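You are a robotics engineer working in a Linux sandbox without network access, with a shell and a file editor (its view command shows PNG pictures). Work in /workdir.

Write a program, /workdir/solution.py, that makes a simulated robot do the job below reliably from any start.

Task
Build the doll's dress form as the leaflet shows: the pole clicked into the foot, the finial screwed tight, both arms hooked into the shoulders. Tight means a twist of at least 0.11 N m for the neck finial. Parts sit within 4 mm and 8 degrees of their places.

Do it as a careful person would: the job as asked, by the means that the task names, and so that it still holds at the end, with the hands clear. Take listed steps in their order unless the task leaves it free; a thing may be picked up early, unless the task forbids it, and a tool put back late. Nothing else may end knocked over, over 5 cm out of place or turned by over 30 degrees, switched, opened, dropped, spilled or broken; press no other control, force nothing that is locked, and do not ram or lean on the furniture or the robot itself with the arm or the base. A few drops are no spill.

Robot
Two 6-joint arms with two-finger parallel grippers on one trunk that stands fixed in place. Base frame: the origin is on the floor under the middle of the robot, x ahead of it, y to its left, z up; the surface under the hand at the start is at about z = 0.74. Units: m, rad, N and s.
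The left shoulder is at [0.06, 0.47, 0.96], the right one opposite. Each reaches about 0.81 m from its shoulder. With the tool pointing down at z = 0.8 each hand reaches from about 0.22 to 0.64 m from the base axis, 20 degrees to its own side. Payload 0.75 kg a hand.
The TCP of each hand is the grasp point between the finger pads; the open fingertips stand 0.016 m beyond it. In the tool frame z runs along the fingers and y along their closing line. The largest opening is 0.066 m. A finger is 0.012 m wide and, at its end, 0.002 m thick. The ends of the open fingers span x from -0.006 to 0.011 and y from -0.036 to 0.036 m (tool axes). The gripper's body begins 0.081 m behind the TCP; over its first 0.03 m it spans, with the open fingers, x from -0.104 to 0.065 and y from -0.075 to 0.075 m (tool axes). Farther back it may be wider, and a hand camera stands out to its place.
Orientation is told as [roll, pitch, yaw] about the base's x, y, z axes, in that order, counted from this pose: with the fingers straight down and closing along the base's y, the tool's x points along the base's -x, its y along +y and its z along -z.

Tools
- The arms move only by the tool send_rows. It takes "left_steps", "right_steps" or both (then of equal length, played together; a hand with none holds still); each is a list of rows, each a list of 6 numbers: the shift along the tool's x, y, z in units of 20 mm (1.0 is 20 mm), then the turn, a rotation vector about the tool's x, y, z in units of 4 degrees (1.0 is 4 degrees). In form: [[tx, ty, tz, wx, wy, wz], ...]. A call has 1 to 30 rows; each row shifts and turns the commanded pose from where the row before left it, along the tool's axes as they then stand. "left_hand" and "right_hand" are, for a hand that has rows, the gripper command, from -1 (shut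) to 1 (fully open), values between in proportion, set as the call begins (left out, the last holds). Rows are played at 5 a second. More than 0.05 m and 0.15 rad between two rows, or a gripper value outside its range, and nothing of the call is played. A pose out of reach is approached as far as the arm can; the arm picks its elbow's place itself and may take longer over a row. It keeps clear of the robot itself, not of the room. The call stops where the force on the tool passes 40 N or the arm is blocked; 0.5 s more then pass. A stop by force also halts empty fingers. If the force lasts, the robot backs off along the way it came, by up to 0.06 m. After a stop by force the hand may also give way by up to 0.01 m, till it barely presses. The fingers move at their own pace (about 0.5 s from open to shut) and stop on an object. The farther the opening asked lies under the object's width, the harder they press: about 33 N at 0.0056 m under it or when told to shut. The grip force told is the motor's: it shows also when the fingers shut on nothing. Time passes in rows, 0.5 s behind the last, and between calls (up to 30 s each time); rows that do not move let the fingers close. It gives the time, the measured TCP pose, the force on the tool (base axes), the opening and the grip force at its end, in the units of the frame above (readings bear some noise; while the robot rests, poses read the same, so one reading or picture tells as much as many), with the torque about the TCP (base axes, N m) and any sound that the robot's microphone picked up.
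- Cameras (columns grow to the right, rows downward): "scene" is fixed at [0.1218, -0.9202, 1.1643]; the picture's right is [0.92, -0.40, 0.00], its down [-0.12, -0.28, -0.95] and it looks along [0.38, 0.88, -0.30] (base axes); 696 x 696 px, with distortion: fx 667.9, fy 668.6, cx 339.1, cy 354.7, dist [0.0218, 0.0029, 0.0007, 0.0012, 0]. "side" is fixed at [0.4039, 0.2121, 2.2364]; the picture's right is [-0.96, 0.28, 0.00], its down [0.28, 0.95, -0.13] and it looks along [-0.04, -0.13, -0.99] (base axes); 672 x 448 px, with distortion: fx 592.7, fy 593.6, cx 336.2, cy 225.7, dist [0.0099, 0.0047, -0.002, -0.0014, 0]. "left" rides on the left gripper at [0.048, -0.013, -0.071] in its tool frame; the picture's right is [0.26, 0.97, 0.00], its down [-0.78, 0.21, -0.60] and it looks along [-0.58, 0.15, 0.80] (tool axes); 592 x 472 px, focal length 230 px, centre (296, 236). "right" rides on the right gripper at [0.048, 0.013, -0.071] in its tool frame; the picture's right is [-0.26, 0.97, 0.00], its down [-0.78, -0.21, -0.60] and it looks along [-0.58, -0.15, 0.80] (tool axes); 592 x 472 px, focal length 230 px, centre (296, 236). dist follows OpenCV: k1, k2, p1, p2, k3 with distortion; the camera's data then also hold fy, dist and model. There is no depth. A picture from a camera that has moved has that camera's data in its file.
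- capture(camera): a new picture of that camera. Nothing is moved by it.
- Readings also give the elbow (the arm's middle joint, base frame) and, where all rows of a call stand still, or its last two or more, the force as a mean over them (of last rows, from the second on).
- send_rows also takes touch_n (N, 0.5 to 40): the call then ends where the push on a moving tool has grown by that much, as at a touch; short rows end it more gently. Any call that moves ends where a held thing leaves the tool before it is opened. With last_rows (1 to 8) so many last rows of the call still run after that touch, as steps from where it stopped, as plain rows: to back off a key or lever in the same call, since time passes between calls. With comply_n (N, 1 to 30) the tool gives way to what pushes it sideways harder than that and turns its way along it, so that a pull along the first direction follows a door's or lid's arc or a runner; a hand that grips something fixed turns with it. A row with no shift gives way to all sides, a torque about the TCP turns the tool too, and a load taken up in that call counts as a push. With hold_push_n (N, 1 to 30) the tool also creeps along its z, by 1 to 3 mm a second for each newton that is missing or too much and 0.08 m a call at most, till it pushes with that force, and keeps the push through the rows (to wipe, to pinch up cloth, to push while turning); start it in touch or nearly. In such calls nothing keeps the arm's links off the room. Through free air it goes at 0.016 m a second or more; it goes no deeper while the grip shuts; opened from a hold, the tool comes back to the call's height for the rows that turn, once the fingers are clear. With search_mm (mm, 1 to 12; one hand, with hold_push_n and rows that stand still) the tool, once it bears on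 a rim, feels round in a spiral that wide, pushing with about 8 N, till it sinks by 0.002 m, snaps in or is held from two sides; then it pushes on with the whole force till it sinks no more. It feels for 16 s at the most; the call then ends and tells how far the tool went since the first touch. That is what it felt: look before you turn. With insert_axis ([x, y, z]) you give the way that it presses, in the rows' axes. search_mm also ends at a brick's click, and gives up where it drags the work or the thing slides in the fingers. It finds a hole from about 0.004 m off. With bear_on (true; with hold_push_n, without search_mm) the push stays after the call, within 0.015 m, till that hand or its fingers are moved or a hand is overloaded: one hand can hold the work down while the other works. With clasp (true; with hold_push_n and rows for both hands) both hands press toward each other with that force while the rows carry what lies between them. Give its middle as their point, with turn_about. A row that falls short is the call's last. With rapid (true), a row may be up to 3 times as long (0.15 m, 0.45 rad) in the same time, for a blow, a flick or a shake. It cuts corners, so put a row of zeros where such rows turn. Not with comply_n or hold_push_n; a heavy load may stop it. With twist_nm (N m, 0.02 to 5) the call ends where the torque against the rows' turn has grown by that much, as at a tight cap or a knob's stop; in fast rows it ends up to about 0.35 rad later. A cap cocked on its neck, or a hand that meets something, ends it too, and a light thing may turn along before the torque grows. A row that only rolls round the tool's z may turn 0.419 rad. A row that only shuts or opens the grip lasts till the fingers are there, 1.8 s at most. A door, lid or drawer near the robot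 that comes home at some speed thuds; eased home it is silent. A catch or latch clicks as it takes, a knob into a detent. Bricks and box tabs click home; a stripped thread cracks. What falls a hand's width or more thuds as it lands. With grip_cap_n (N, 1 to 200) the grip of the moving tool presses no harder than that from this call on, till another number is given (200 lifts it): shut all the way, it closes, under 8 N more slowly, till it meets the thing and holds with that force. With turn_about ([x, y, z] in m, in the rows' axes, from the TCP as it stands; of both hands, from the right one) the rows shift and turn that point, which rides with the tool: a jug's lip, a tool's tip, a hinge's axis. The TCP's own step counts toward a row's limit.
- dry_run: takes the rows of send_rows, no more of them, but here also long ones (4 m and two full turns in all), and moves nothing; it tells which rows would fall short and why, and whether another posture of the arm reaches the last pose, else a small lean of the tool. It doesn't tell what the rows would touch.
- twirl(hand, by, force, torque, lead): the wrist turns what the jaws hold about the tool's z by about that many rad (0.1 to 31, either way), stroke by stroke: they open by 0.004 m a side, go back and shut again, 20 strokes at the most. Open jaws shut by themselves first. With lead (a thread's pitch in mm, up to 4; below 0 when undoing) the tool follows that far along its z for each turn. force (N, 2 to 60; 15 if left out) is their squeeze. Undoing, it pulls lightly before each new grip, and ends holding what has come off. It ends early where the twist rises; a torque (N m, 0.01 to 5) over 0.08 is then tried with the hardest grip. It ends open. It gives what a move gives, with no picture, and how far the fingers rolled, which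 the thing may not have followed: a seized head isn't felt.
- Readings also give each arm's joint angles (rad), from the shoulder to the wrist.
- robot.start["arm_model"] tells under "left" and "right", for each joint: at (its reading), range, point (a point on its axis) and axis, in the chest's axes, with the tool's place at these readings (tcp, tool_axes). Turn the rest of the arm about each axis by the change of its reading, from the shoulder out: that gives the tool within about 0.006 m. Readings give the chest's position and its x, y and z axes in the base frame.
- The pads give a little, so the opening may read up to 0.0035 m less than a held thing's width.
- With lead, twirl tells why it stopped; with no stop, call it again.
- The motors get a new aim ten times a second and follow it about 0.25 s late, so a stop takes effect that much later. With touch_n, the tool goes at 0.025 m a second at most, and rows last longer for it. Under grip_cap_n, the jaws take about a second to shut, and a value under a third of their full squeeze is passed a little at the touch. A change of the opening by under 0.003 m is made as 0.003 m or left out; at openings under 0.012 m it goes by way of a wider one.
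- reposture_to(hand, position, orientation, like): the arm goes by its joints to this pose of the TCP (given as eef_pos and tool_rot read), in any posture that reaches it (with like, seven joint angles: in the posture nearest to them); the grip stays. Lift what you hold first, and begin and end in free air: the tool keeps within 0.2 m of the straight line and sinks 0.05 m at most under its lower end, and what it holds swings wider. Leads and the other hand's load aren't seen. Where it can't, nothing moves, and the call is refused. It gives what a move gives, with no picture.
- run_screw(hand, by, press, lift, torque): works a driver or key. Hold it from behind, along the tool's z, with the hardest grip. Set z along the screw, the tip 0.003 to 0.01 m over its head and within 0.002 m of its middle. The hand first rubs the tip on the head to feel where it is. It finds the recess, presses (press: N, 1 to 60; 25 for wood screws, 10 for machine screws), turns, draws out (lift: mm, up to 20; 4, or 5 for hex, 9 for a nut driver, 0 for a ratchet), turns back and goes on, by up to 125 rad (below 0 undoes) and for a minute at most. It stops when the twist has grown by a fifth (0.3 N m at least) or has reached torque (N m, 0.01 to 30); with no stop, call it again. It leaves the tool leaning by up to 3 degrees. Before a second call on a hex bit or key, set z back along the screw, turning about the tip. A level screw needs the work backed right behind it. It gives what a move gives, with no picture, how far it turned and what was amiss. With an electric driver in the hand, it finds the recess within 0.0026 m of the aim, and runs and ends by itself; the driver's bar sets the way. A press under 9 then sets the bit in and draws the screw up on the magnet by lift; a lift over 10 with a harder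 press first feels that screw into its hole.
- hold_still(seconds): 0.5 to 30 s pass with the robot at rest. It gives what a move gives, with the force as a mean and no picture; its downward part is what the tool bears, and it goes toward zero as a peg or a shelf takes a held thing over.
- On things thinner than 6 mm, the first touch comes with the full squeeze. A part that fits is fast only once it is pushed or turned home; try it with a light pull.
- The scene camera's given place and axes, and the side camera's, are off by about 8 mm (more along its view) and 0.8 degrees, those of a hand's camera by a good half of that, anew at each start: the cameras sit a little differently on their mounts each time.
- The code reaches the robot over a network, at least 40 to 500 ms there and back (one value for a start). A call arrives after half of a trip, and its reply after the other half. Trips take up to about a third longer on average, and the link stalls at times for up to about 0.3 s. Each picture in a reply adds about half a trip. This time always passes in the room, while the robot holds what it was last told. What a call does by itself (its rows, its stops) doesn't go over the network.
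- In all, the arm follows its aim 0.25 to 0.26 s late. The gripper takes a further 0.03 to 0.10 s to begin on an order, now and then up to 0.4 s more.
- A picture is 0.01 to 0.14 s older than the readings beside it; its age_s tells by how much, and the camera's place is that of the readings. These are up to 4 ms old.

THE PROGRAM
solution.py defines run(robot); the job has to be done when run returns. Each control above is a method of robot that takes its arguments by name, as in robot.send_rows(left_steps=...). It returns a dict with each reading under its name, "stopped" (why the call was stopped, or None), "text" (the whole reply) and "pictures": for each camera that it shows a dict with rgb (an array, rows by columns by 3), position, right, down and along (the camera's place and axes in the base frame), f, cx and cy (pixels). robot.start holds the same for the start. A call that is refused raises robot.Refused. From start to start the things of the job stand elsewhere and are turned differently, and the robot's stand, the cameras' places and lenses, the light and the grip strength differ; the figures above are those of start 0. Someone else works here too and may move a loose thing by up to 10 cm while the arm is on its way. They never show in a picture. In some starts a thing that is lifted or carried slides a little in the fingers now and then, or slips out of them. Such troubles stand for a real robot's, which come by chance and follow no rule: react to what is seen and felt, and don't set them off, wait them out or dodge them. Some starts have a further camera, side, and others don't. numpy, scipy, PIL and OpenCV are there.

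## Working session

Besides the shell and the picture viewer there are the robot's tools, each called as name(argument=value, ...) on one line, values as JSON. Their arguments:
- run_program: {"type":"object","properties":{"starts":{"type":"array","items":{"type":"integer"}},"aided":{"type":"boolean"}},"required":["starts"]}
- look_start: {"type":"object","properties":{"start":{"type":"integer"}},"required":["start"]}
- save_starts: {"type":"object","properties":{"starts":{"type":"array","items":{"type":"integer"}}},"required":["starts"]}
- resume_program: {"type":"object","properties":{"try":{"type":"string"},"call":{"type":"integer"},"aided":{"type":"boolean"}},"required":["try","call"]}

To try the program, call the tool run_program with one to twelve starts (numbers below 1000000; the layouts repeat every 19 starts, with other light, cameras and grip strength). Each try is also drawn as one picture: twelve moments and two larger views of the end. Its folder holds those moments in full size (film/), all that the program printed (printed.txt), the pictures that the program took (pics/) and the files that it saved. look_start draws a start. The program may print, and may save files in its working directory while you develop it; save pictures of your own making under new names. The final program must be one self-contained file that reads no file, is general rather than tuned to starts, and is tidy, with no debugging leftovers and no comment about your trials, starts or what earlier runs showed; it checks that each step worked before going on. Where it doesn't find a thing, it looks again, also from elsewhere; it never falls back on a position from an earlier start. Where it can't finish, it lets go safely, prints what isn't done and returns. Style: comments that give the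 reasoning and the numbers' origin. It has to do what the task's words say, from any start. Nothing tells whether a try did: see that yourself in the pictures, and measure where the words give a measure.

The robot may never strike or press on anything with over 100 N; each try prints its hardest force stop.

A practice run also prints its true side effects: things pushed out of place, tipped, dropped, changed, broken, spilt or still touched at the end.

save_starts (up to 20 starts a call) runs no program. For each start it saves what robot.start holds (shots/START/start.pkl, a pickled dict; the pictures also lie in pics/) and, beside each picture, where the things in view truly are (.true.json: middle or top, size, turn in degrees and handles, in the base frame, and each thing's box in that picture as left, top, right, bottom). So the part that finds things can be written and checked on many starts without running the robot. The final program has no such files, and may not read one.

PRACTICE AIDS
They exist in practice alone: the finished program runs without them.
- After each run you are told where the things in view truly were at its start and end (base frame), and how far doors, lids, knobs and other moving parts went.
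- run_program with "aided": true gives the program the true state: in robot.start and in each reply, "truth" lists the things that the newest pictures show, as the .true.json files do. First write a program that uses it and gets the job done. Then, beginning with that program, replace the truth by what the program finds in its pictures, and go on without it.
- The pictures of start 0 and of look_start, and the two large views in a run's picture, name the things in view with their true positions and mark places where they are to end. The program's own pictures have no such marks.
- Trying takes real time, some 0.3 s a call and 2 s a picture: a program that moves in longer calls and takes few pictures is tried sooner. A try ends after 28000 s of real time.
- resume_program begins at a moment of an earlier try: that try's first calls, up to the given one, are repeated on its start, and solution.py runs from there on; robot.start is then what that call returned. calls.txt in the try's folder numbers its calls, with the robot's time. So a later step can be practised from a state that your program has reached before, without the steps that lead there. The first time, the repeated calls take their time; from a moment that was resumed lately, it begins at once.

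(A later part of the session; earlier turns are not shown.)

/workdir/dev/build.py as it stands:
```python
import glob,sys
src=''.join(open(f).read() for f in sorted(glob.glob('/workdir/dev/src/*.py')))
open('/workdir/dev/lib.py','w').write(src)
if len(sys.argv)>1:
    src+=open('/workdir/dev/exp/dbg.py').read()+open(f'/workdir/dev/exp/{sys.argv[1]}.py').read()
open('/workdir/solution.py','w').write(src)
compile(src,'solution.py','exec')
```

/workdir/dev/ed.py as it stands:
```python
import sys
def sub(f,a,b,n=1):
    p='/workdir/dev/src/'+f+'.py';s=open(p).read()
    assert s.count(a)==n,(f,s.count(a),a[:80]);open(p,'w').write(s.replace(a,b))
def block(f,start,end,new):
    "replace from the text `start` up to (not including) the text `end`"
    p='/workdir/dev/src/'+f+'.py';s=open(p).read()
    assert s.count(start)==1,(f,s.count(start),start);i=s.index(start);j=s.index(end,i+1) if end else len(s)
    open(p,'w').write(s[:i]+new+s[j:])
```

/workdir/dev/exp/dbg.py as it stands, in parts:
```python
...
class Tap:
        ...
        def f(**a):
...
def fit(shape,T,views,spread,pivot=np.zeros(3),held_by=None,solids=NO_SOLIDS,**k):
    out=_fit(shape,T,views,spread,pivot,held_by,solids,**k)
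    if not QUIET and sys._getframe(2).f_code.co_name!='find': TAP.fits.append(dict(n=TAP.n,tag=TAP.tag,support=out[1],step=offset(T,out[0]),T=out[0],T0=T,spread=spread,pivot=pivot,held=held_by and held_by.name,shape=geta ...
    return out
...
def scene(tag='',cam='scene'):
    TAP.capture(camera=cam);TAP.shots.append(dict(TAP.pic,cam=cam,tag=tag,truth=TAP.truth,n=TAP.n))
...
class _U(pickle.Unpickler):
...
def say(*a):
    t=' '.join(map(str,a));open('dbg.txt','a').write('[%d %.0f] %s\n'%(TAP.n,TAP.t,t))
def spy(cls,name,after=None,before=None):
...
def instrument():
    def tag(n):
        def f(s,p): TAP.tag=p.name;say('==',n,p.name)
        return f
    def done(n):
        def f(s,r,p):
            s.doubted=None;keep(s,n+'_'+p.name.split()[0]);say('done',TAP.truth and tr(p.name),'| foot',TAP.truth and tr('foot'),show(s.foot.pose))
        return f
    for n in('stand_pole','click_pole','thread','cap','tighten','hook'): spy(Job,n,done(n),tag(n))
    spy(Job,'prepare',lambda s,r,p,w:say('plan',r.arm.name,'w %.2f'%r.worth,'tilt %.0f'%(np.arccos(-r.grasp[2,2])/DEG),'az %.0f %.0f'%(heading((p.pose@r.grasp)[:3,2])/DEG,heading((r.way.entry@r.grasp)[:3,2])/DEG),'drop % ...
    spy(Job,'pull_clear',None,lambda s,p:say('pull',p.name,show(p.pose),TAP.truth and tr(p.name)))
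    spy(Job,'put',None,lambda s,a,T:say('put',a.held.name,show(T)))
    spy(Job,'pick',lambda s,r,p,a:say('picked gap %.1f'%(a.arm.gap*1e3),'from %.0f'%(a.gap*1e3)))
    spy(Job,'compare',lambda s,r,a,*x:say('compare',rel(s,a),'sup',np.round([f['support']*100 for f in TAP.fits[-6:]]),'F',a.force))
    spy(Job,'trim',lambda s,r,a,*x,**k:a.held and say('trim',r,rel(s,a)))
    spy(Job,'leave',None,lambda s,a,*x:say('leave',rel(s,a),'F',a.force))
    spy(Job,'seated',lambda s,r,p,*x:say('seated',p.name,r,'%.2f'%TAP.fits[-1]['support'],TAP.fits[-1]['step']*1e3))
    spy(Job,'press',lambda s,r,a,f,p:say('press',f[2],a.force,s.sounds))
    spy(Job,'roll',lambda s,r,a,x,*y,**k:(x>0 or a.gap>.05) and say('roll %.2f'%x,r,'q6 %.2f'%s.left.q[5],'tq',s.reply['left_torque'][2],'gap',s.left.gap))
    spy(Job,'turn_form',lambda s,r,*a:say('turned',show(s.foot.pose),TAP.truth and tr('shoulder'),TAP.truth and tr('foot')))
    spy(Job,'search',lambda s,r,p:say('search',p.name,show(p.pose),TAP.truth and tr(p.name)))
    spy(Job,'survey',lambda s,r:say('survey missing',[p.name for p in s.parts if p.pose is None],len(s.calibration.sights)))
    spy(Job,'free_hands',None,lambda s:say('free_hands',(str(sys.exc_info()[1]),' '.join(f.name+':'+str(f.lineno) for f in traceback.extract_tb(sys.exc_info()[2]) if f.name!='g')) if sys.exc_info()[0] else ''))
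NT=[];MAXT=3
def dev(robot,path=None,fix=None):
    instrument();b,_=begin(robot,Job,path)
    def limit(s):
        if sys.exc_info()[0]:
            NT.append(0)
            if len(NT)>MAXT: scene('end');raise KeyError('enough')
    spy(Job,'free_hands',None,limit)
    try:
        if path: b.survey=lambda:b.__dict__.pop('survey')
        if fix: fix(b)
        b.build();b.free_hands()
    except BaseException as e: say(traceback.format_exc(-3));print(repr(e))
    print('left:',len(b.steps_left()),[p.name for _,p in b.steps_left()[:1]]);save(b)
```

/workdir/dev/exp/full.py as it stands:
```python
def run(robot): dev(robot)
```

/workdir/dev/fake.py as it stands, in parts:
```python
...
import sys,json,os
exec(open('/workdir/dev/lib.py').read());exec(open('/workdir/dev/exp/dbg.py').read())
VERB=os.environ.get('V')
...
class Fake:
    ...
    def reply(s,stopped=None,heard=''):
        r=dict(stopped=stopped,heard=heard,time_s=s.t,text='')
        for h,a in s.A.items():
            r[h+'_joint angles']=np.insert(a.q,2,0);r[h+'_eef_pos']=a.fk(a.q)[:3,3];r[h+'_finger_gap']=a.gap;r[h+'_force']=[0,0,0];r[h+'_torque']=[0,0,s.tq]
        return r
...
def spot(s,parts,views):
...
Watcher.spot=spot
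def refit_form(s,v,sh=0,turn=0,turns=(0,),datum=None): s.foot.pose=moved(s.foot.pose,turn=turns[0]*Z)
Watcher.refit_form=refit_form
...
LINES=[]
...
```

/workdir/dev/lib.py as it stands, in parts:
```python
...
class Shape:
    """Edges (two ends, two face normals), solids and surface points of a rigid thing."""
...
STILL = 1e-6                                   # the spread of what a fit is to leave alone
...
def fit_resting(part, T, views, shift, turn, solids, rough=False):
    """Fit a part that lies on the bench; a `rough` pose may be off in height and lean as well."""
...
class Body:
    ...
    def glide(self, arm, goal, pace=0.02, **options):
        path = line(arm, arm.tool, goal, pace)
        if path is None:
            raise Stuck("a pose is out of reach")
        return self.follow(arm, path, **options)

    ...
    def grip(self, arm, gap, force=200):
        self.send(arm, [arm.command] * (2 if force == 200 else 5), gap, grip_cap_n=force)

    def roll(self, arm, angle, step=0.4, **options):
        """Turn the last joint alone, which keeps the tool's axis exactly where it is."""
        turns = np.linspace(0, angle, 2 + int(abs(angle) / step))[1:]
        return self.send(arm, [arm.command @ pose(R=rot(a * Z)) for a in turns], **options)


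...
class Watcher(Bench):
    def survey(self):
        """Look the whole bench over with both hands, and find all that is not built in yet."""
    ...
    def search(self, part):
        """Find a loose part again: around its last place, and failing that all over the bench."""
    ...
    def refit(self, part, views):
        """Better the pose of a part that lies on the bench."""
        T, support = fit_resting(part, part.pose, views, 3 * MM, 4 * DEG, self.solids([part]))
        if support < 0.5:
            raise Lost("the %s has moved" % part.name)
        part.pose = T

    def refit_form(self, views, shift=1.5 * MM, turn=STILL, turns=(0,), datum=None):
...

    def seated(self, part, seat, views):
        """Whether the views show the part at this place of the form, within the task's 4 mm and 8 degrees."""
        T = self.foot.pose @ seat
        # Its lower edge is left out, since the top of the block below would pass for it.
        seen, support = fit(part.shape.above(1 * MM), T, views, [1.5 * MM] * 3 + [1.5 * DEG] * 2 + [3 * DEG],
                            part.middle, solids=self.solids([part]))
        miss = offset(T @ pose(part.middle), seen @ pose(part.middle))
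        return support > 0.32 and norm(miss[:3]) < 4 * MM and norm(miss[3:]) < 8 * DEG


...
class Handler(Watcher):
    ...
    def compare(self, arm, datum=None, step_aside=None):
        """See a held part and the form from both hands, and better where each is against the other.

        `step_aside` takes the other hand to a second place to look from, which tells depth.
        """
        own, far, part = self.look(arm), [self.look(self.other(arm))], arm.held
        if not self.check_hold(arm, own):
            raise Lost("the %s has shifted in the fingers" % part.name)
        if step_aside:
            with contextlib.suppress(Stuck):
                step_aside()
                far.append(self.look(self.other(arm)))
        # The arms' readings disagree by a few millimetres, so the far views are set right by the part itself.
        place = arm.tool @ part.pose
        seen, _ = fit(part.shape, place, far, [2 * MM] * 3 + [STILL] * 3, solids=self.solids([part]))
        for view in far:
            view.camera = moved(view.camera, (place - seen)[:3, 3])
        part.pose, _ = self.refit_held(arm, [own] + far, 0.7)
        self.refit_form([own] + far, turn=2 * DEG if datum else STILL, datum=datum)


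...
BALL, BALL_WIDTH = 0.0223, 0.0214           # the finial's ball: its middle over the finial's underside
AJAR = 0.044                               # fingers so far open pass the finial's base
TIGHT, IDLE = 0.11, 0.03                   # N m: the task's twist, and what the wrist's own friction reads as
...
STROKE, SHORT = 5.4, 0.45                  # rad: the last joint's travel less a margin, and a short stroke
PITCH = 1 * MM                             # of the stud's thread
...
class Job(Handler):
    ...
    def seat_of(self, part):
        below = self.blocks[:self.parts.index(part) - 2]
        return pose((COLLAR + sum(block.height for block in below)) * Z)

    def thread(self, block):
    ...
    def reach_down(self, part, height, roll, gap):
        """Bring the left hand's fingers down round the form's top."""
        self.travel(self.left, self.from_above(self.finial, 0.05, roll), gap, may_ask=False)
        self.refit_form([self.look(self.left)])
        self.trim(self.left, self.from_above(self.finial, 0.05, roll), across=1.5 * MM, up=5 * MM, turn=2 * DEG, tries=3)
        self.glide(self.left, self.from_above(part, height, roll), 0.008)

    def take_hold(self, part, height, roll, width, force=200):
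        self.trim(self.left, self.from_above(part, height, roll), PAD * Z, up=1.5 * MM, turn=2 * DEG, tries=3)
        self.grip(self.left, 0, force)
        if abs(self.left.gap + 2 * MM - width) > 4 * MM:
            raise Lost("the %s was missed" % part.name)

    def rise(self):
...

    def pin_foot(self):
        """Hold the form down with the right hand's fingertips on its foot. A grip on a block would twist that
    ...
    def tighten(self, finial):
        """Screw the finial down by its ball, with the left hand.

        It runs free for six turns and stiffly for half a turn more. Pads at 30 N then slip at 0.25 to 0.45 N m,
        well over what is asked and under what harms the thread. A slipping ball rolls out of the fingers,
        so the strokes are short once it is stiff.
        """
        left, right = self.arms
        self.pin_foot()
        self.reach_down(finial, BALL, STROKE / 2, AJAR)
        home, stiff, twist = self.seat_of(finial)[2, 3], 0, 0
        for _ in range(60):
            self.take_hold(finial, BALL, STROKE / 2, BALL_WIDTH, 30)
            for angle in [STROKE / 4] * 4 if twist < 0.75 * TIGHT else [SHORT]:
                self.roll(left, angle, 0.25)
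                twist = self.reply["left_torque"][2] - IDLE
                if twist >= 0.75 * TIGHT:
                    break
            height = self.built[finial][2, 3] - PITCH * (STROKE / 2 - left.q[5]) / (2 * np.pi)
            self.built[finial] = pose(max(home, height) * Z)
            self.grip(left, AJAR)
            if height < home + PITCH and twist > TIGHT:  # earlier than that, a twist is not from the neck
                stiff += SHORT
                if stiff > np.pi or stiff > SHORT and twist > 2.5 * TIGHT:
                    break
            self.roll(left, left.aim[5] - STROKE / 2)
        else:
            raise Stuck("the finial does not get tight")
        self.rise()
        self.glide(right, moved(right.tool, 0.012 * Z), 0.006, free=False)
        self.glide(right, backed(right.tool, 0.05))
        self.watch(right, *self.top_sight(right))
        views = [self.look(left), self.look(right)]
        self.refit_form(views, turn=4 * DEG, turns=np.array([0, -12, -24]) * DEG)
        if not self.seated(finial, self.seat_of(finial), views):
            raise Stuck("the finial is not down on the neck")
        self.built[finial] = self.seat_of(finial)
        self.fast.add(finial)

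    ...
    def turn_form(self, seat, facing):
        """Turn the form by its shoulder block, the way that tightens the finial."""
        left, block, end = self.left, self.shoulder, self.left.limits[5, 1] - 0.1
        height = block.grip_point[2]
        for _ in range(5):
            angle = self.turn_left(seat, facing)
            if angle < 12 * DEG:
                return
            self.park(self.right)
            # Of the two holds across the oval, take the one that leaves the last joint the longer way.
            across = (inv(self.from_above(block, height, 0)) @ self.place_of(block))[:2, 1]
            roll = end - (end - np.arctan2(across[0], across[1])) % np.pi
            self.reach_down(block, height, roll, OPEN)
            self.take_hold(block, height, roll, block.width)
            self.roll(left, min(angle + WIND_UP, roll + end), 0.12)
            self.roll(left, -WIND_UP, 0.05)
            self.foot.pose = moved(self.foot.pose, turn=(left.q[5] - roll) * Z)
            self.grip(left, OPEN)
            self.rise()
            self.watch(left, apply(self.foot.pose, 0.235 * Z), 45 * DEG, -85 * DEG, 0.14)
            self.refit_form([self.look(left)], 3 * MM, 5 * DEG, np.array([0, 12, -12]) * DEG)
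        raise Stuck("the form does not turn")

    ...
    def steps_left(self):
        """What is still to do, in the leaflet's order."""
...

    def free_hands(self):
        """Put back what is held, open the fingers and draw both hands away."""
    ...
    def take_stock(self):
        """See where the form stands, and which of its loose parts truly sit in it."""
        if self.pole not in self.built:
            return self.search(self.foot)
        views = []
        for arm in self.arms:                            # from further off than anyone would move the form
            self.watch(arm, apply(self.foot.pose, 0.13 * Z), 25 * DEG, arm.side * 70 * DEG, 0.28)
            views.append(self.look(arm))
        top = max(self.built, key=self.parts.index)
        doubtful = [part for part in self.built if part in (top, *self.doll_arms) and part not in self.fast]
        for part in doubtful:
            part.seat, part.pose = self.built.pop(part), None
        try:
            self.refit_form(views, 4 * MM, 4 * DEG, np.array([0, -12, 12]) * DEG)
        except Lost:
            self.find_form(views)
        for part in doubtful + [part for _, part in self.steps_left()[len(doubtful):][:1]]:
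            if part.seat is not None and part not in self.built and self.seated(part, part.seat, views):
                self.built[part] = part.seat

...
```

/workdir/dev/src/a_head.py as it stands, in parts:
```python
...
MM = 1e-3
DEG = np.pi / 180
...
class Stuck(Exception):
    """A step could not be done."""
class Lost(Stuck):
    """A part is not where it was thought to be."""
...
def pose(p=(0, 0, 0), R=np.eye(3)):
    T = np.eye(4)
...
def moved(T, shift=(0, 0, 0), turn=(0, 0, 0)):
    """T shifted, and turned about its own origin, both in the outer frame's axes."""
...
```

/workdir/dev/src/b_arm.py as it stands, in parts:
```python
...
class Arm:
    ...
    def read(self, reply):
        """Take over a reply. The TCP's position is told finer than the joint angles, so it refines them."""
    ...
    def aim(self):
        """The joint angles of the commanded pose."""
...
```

```bash
cd /workdir/runs; grep -h "free_hands (" 03[2-5]*/dbg.txt | sed 's/^\[[0-9 ]*\]//' | cut -c1-150 | sort | uniq -c | sort -rn; cd ../dev; cat tl.py; python3 tl.py 035_start34 0 shoulder | cut -c1-150 | head; python3 tl.py 035_start25 0 hip | cut -c1-150 | head -8; grep -B6 -A8 "was missed" ../runs/035_start23/dbg.txt | cut -c1-200
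```

```text
      6  free_hands ('the fingers do not get round the first arm', 'build:1693 hook:1624 fetch:1397 pick:1294')
      5  free_hands ('the fingers do not get round the upper disc', 'build:1711 thread:1515 fetch:1407 pick:1297')
      3  free_hands ('the pole is nowhere to be seen', 'build:1691 search:1152')
      2  free_hands ('the sleeve has moved', 'build:1758 thread:1562 fetch:1450 pick:1331 refit:1163')
      2  free_hands ('the finial was missed', 'build:1758 tighten:1626 take_hold:1595')
      1  free_hands ('the shoulder has moved', 'build:1758 thread:1562 fetch:1450 pick:1331 refit:1163')
      1  free_hands ('the neck has moved', 'build:1711 thread:1515 fetch:1407 pick:1288 refit:1161')
      1  free_hands ('the lower disc was missed', 'build:1758 thread:1562 fetch:1450 pick:1344')
      1  free_hands ('the left hand was stopped on its way', 'build:1711 thread:1515 fetch:1407 pick:1298 trim:957 follow:1754 follow:929')
      1  free_hands ('the hip slipped out of the fingers', 'build:1693 thread:1504 fetch:1397 pick:1300 glide:940 follow:1736 follow:924 send:897')
      1  free_hands ('the hip slipped out of the fingers', 'build:1693 thread:1504 fetch:1394 prepare:1275 pick:1300 glide:940 follow:1736 follow:924 send:897
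      1  free_hands ('the hip has moved', 'build:1758 thread:1562 fetch:1447 prepare:1321 pick:1331 refit:1163')
      1  free_hands ('the hip has moved', 'build:1711 thread:1515 fetch:1407 pick:1288 refit:1161')
      1  free_hands ('the hip has moved', 'build:1705 thread:1508 fetch:1401 pick:1288 refit:1161')
      1  free_hands ('the form has moved', 'build:1758 tighten:1647 refit_form:1179')
      1  free_hands ('the form has moved', 'build:1705 thread:1511 enter:1418 compare:1355 refit_form:1177')
      1  free_hands ('the form does not turn', 'build:1693 hook:1622 turn_form:1613')
      1  free_hands ('the first arm does not go in', 'build:1758 hook:1692 enter:1484')
# tl.py RUN names... : truth over time
from view import *
L=load(sys.argv[1]);last=None
lo=int(sys.argv[2]);names=sys.argv[3:]
for i,s in enumerate(L['shots']):
    t=s.get('truth')
    if not t or s['n']<lo: continue
    t=t['things'] if isinstance(t,dict) else t
    row=' | '.join('%s %s y%.0f t%.0f'%(x['name'][:8],x['centre'],x['yaw'],x['tilt']) for x in t if any(n in x['name'] for n in names))
    if row!=last: print(i,s['n'],s['cam'],row)
    last=row
0 30 right shoulder [0.6, 0.33, 0.755] y-90 t0
51 260 left shoulder [0.538, 0.312, 0.755] y-83 t0
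58 286 left shoulder [0.355, 0.05, 1.042] y-93 t1
59 288 left shoulder [0.353, 0.05, 1.021] y-93 t0
61 298 left shoulder [0.35, 0.048, 1.024] y-93 t0
63 301 right shoulder [0.35, 0.048, 1.025] y-93 t0
64 308 left shoulder [0.353, 0.047, 0.96] y-92 t0
79 365 left shoulder [0.353, 0.046, 0.96] y-91 t0
88 509 left shoulder [0.353, 0.048, 0.959] y-89 t0
91 522 left shoulder [0.352, 0.049, 0.959] y-176 t0
0 30 right hip bloc [0.3, 0.195, 0.768] y-90 t0
13 100 left hip bloc [0.349, 0.239, 0.768] y-96 t0
20 131 left hip bloc [0.34, 0.047, 1.055] y-91 t0
21 133 left hip bloc [0.344, 0.048, 1.037] y-90 t0
23 144 left hip bloc [0.345, 0.051, 0.845] y-90 t0
70 431 left hip bloc [0.344, 0.053, 0.845] y-99 t0
73 445 left hip bloc [0.342, 0.054, 0.845] y178 t0
86 500 left hip bloc [0.347, 0.055, 0.844] y-3 t0
[112 250] leave [ 0.6 -0.7  3. ] r[-0.1  0.3 -0.1] F [-3.   6.8  4.2]
[116 254] seated hip True 0.96 [ 0.7 -0.1 -0.6 -4.3  2.  -5.6]
[116 254] CK thread_hip
[116 254] done [0.346, 0.05, 0.845] y-90 t0 | foot [0.346, 0.05, 0.754] y-91 t0 [342.4  52.9 740.3] r[ 0.   0.  90.7]
[116 254] == thread lower disc
[116 254] plan left w 0.15 tilt 35 az -107 -89 drop 36
[123 267] free_hands ('the lower disc was missed', 'build:1758 thread:1562 fetch:1450 pick:1344')
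[132 290] seated hip True 0.86 [ 0.5 -0.1  0.1 -2.3 -0.9 -7.3]
[132 290] seated lower disc False 0.75 [ -0.1  -0.5  -8.   -0.8 -15.8  -2.8]
[139 305] search lower disc [367.2 288.9 745. ] r[ 0.   0.  69.2] [0.368, 0.288, 0.749] y70 t0 [0.429, 0.346, 0.749] y100 t0
[139 305] == thread lower disc
[139 305] plan left w 0.17 tilt 40 az -111 -89 drop 36
[149 328] picked gap 44.7 from 66
[155 339] compare [ -1.    0.3 145.9] r[-0.1  0.1 -0.5] sup [97. 97. 98. 87. 93. 81.] F [ 3.4 -2.1  2.1]
[156 341] trim True [  0.7   0.4 141.6] r[ 0.2 -0.2  0.2]
```

```bash
cd /workdir/dev; cat > e2.py <<'EOF'
from ed import *
block('i_search','    def refit_form(','    def seated(','''    def refit_form(self, views, shift=1.5 * MM, turned=False, datum=None):
        """Better the pose of the form, by all of it or by one part. It may have `turned` by any angle."""
        parts, fits = [datum] if datum else list(self.built), []
        shape = Shape(parts=[(part.shape, self.built[part]) for part in parts])
        turn, angles = 2 * DEG if datum else STILL, [[0], [0]]
        if turned and any(part.period == 180 for part in parts):     # only the oval blocks show that
            turn, angles = 5 * DEG, [(0, -12, 12), range(-84, 96, 12)]
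        for wide, tries in zip((shift, 3 * shift), angles):
            fits += [fit(shape, moved(self.foot.pose, turn=a * DEG * Z), views, [wide, wide, MM, STILL, STILL, turn],
                         solids=self.solids(parts)) for a in tries]
            T, support = max(fits, key=lambda f: f[1])
            if support > 0.5:
                break
        if support < 0.35:
            raise Lost("the form has moved")
        self.foot.pose = T

''')
sub('i_search','''        T, support = fit_resting(part, part.pose, views, 3 * MM, 4 * DEG, self.solids([part]))
        if support < 0.5:
            raise Lost("the %s has moved" % part.name)
        part.pose = T
''','''        for shift in 3 * MM, 7 * MM:
            T, support = fit_resting(part, part.pose, views, shift, 4 * DEG, self.solids([part]))
            if support > 0.5:
                part.pose = T
                return
        raise Lost("the %s has moved" % part.name)
''')
sub('j_hand','self.refit_form([own] + far, turn=2 * DEG if datum else STILL, datum=datum)','self.refit_form([own] + far, datum=datum)')
sub('k_job','self.refit_form(views, turn=4 * DEG, turns=np.array([0, -12, -24]) * DEG)','self.refit_form(views, turned=True)')
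sub('k_job','3 * MM, 5 * DEG, np.array([0, 12, -12]) * DEG)','3 * MM, turned=True)')
block('k_job','        well over what is asked and under','        self.rise()\n        self.glide(right','''        well over what is asked and under what harms the thread. A slipping ball rolls out of the fingers,
        so they go by short steps in the last turn, and take hold anew for each step once it is stiff.
        """
        left, right = self.arms
        self.pin_foot()
        self.reach_down(finial, BALL, STROKE / 2, AJAR)
        home, stiff = self.seat_of(finial)[2, 3], 0
        for _ in range(50):
            self.take_hold(finial, BALL, STROKE / 2, BALL_WIDTH, 30)
            gap, height = left.gap, self.built[finial][2, 3]
            last_turn = height < home + PITCH            # earlier than that, a twist is not from the neck
            for angle in [SHORT] if stiff else [SHORT] * 12 if last_turn else [STROKE / 4] * 4:
                self.roll(left, angle, 0.25)
                twist, slipped = self.reply["left_torque"][2] - IDLE, left.gap < gap - 1.5 * MM
                if twist > 0.75 * TIGHT or slipped:
                    break
            self.built[finial] = pose(max(home, height - PITCH * (STROKE / 2 - left.q[5]) / (2 * np.pi)) * Z)
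            self.grip(left, AJAR)
            if last_turn and twist > TIGHT:
                stiff += SHORT
                if stiff > np.pi or stiff > SHORT and twist > 2.5 * TIGHT:
                    break
            if slipped:                                  # that may have pushed the form aside
                self.rise()
                self.reach_down(finial, BALL, STROKE / 2, AJAR)
            else:
                self.roll(left, left.aim[5] - STROKE / 2)
        else:
            raise Stuck("the finial does not get tight")
''')
block('k_job','        top = max(self.built, key','def run(robot)','''        try:
            self.refit_form(views, 4 * MM, turned=True)
        except Lost:
            self.find_form(views)
        for part in {max(self.built, key=self.parts.index), *self.doll_arms} & (set(self.built) - self.fast):
            part.seat, part.pose = self.built.pop(part), None
        for _, part in self.steps_left():
            if part.seat is not None and part not in self.built and self.seated(part, part.seat, views):
                self.built[part] = part.seat

    def find_form(self, views):
        before = self.foot.pose
        self.spot([self.foot], views)
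        self.foot.pose, found = before, self.foot.pose
        if found is None:
            raise Stuck("the form is nowhere to be seen")
        self.foot.pose = pose(found[:3, 3], before[:3, :3])
        self.refit_form(views, 3 * MM, turned=True)

    def build(self):
        """Work through the steps. After any trouble, and at the end, see afresh how things stand."""
        self.survey()
        for attempt in range(16):
            try:
                if attempt or self.foot.pose is None:
                    self.free_hands()
                    self.take_stock()
                if not self.steps_left():
                    return
                while self.steps_left():
                    step, part = self.steps_left()[0]
                    if part not in self.built and (part.pose is None or part is self.doubted):
                        self.search(part)
                    self.doubted = part
                    step(part)
                    self.doubted = None
            except Stuck as trouble:
                print("Trouble: %s." % trouble)


''')
s=open('exp/dbg.py').read()
a=s.index("    spy(Job,'free_hands',None,lambda s:say(");b=s.index("NT=[];MAXT=3")
s=s[:a]+s[b:]
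a=s.index("    def limit(s):");b=s.index("    try:\n        if path: b.survey")
s=s[:a]+s[b:]
s+='''
import builtins
def print(*a,**k):
    builtins.print(*a,**k)
    if a and str(a[0]).startswith('Trouble'):
        say('TROUBLE',str(sys.exc_info()[1]),' '.join(f.name+':'+str(f.lineno) for f in traceback.extract_tb(sys.exc_info()[2]) if f.name!='g'));NT.append(0)
        if len(NT)>MAXT: scene('end');raise KeyError('enough')
'''
s=s.replace('MAXT=3','MAXT=4')
open('exp/dbg.py','w').write(s)
EOF
PYTHONPATH=. python3 e2.py; python3 build.py full; cat fake.py; cat exp/full.py
```

```text
# ideal robot, perfect vision: checks control flow and planning.  fake.py starts...
import sys,json,os
exec(open('/workdir/dev/lib.py').read());exec(open('/workdir/dev/exp/dbg.py').read())
VERB=os.environ.get('V')
def layout(s):
    T={}
    for c in ['scene','side','left','right']:
        try: d=json.load(open(f'/workdir/shots/{s}/pics/000_{c}.true.json'))
        except: continue
        for t in d['things']: T[(t['name'],tuple(t['centre']))]=t
    return [T[k] for k in sorted(T)]
class Fake:
    class Refused(Exception): pass
    def __init__(s,k):
        s.start=pickle.load(open(f'/workdir/shots/{k}/start.pkl','rb'));s.start['truth']=layout(k)
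        s.A={h:Arm(h,s.start) for h in('left','right')};s.t=0;s.strokes=0;s.b=None;s.tq=0.03
    def reply(s,stopped=None,heard=''):
        r=dict(stopped=stopped,heard=heard,time_s=s.t,text='')
        for h,a in s.A.items():
            r[h+'_joint angles']=np.insert(a.q,2,0);r[h+'_eef_pos']=a.fk(a.q)[:3,3];r[h+'_finger_gap']=a.gap;r[h+'_force']=[0,0,0];r[h+'_torque']=[0,0,s.tq]
        return r
    def send_rows(s,**k):
        stop=None;heard=''
        for h,a in s.A.items():
            rows=k.get(h+'_steps')
            if rows is None: continue
            assert 1<=len(rows)<=30
            for r in np.array(rows):
                assert norm(r[:3])*.02<=.05 and norm(r[3:])*4*DEG<=(.15 if r[:5].any() else .419),r
                T=a.command;a.command=moved(T,T[:3,:3]@r[:3]*.02,T[:3,:3]@r[3:]*4*DEG)
                q=a.ik(a.command)
                if q is None or ((q<a.limits[:,0])|(q>a.limits[:,1])).any(): say('FAKE out of reach',h,q)
                elif np.abs(q-a.q).max()>.5: say('FAKE jump',h,q-a.q);a.q=q
                else: a.q=q
            s.t+=len(rows)*.2+.8
            g=k.get(h+'_hand')
            if g is not None:
                a.gap=(g+1)/2*OPEN
                if g==-1 and len(rows)<=2 or k.get('grip_cap_n')==30:
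                    P=apply(a.tool,PAD*Z);p,T=min(s.b.things(),key=lambda x:distance(x[0].shape.solids,apply(inv(x[1]),P[None]))[0])
                    if s.b.finial in s.b.fast and norm(P[:2]-s.b.foot.pose[:2,3])<.01: p=s.b.shoulder;T=s.b.place_of(p)
                    a.gap=p.width-2*MM if not(P[2]>.99 and s.b.finial in s.b.built) else .02
                    if p is s.b.shoulder and p in s.b.built: say('hold yaw',(inv(T)@a.tool)[:2,1],'q5',a.q[5])
            if h=='left' and .019<a.gap<.021 and s.b.finial in s.b.built and s.b.finial not in s.b.fast:
                s.strokes+=np.array(rows)[:,5].sum()*4;s.tq=.03 if s.strokes<2265 else .2 if s.strokes<2446 else .33
            if s.b.pole in s.b.built and s.b.pole not in s.b.fast and a.gap<.012: heard='snap'
        return s.reply(stop,heard)
    def reposture_to(s,hand,position,orientation,like): o=orientation;s.A[hand].command=pose(position,rot(o[2]*Z)@rot(o[1]*Y)@rot(o[0]*X)@DOWN);return s.reply()
    def hold_still(s,seconds): s.t+=seconds;return s.reply()
    def capture(s,camera): s.t+=.5;return dict(s.reply(),pictures={camera:s.start['pictures'][camera]})
class View:
    def __init__(s,picture,camera,owner,arms): s.camera=camera;s.tools={a:a.tool for a in arms}
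def fit(shape,T,*a,**k):
    TAP.fits.append(dict(support=1.,step=np.zeros(6)));return T,1.
def squared(p,T,v): return T
Calibration.locate=lambda s,a,p:a.tool@a.mount
Calibration.count=lambda s,a:9
Arm.FRICTION=Arm.FRICTION*0.05;Arm.GEAR_FRICTION=Arm.SAG=Arm.SAG*0;Arm.STIFFNESS=Arm.STIFFNESS*30
def furnish(s,views):
    D=things();f=np.array(D['dress form foot'][0]['centre']);g=SPACE[:,:,0];x,y=g[...,0]-f[0],g[...,1]-f[1]
    paper=(x>.19)&(y<-.05)&(y>-.52);trays=(np.abs(x+.03)<.155)&(np.abs(np.abs(y)-.25)<.14)
    if 'leaflet' in D: c=D['leaflet'][0]['centre'];paper=(g[...,0]>c[0]-.09)&(np.abs(g[...,1]-c[1])<.21)
    s.area=(x>-.21)&(np.abs(y)<.58)&shrunk(~paper,4);s.floor=np.where(trays,TRAY,TABLE);pts=[g[trays&~shrunk(trays,1)]*(1,1,0)+RIM*Z]
    for j in np.nonzero(paper.any(0))[0][::3]: pts.append(g[paper[:,j].argmax(),j]+np.outer(np.arange(0,.27,.012),Z+.36*X))
    s.points=np.concatenate(pts+[g[::4,0]*(1,0,0)+(0,f[1]-.6,TABLE+z) for z in(.02,.05,.08)]);s.wall=f[1]+.612
Furnishing.__init__=furnish
def spot(s,parts,views):
    if s.foot.pose is not None:
        for p in parts: p.pose=KEPT[p]
        return
    from_truth(s,parts)
    for p in s.doll_arms:
        if p in parts:
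            c=np.array(things()['padded arm'][p is s.doll_arms[1]]['centre']);T=pose(R=rot(-np.pi/2*Z)@rot([0,0,0]))
            R=p.rests[0];R=pose(R=rot(-heading(R[:3,2])*Z))@R;p.pose=moved(R,[c[0],c[1]-.0125*np.sign(R[1,0]),TRAY])
    if s.pole in parts: s.pole.pose=moved(s.pole.pose,[0,0,0])
Watcher.spot=spot
def refit_form(s,v,sh=0,turn=0,turns=(0,),datum=None): s.foot.pose=moved(s.foot.pose,turn=turns[0]*Z)
Watcher.refit_form=refit_form
keep=lambda s,n:None
NT=[0]
def _ft(s):
    if sys.exc_info()[0]:
        print(' '.join(f.name+':'+str(f.lineno) for f in traceback.extract_tb(sys.exc_info()[2]) if f.name!='g'),TAP.tag);raise KeyError
spy(Job,'free_hands',None,_ft)
KEPT={}
spy(Job,'search',None,lambda s,p:KEPT.update({p:p.pose}))
spy(Job,'free_hands',lambda s,r:KEPT.update({p:p.pose for p in s.parts}))
instrument()
LINES=[]
def say(*a): LINES.append('[%d %.0f] '%(TAP.n,TAP.t)+' '.join(map(str,a)))
for k in map(int,sys.argv[1:]):
    LINES.clear();R=Fake(k);b,_=begin(R,Job);R.b=b;t=time.time()
    for a in b.arms: a.droop*=0
    try: b.build()
    except KeyError: pass
    print('start',k,'calls',TAP.n,'sim %.0f'%TAP.t,'cpu %.0f'%(time.time()-t),'left',[p.name for _,p in b.steps_left()],'foot',(b.foot.pose[:2,3]*1e3).round())
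    if VERB: print('\n'.join(l for l in LINES if any(w in l for w in VERB.split(','))))
    else: print(' '.join('%s%s/%s/%s>%s%s'%(w[3][0],w[5][1:],w[7],w[9],w[10],'' if w[12]=='0' else 'd'+w[12]) if w[2]=='plan' else w[2].upper() for w in map(str.split,LINES) if w[2] in('plan','put','FAKE','pull')))
def run(robot): dev(robot)
```

```bash
cd /workdir/dev; python3 - <<'EOF'
s=open('fake.py').read()
s=s.replace("def refit_form(s,v,sh=0,turn=0,turns=(0,),datum=None): s.foot.pose=moved(s.foot.pose,turn=turns[0]*Z)","def refit_form(s,*a,**k): pass")
a=s.index("NT=[0]");b=s.index("KEPT={}")
s=s[:a]+"MAXT=0\ndef scene(*a): builtins.print(LINES[-1])\n"+s[b:]
open('fake.py','w').write(s)
EOF
timeout 550 python3 -u fake.py 0 7 11
```

```text
start 0 calls 458 sim 902 cpu 49 left [] foot [340.  70.]
r.18/80/180>90 r.37/60/80>90 PUT l.14/55/110>-90 l.10/30/-90>-90d36 l.25/45/-90>-90d12 l.41/35/-115>-90 l.48/10/-90>-90 l.47/5/-90>-90 r.41/35/90>90 r.40/45/75>105 r.21/75/-153>90 r.22/75/-153>90
start 7 calls 484 sim 972 cpu 70 left [] foot [340.  50.]
r.34/65/180>-0 r.26/60/73>90 PUT l.22/55/-86>-90 PULL PUT l.16/35/-69>-90d36 l.24/45/-90>-90d12 l.16/0/0>0d12 l.47/15/-90>-90 l.46/10/-90>-90 r.20/20/10>60 r.45/40/-15>15 r.23/80/-141>90 r.24/80/-141>90
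start 11 calls 470 sim 945 cpu 17 left [] foot [340.  70.]
r.12/80/180>90 r.24/60/47>105 PUT l.15/55/-5>-90 l.09/35/-107>-90d36 l.36/50/-90>-90 PULL l.20/0/0>0d12 l.47/10/-90>-90 l.46/5/-90>-90 r.35/35/-6>30 r.38/30/75>75 r.22/75/-153>90 r.22/80/-141>90
```

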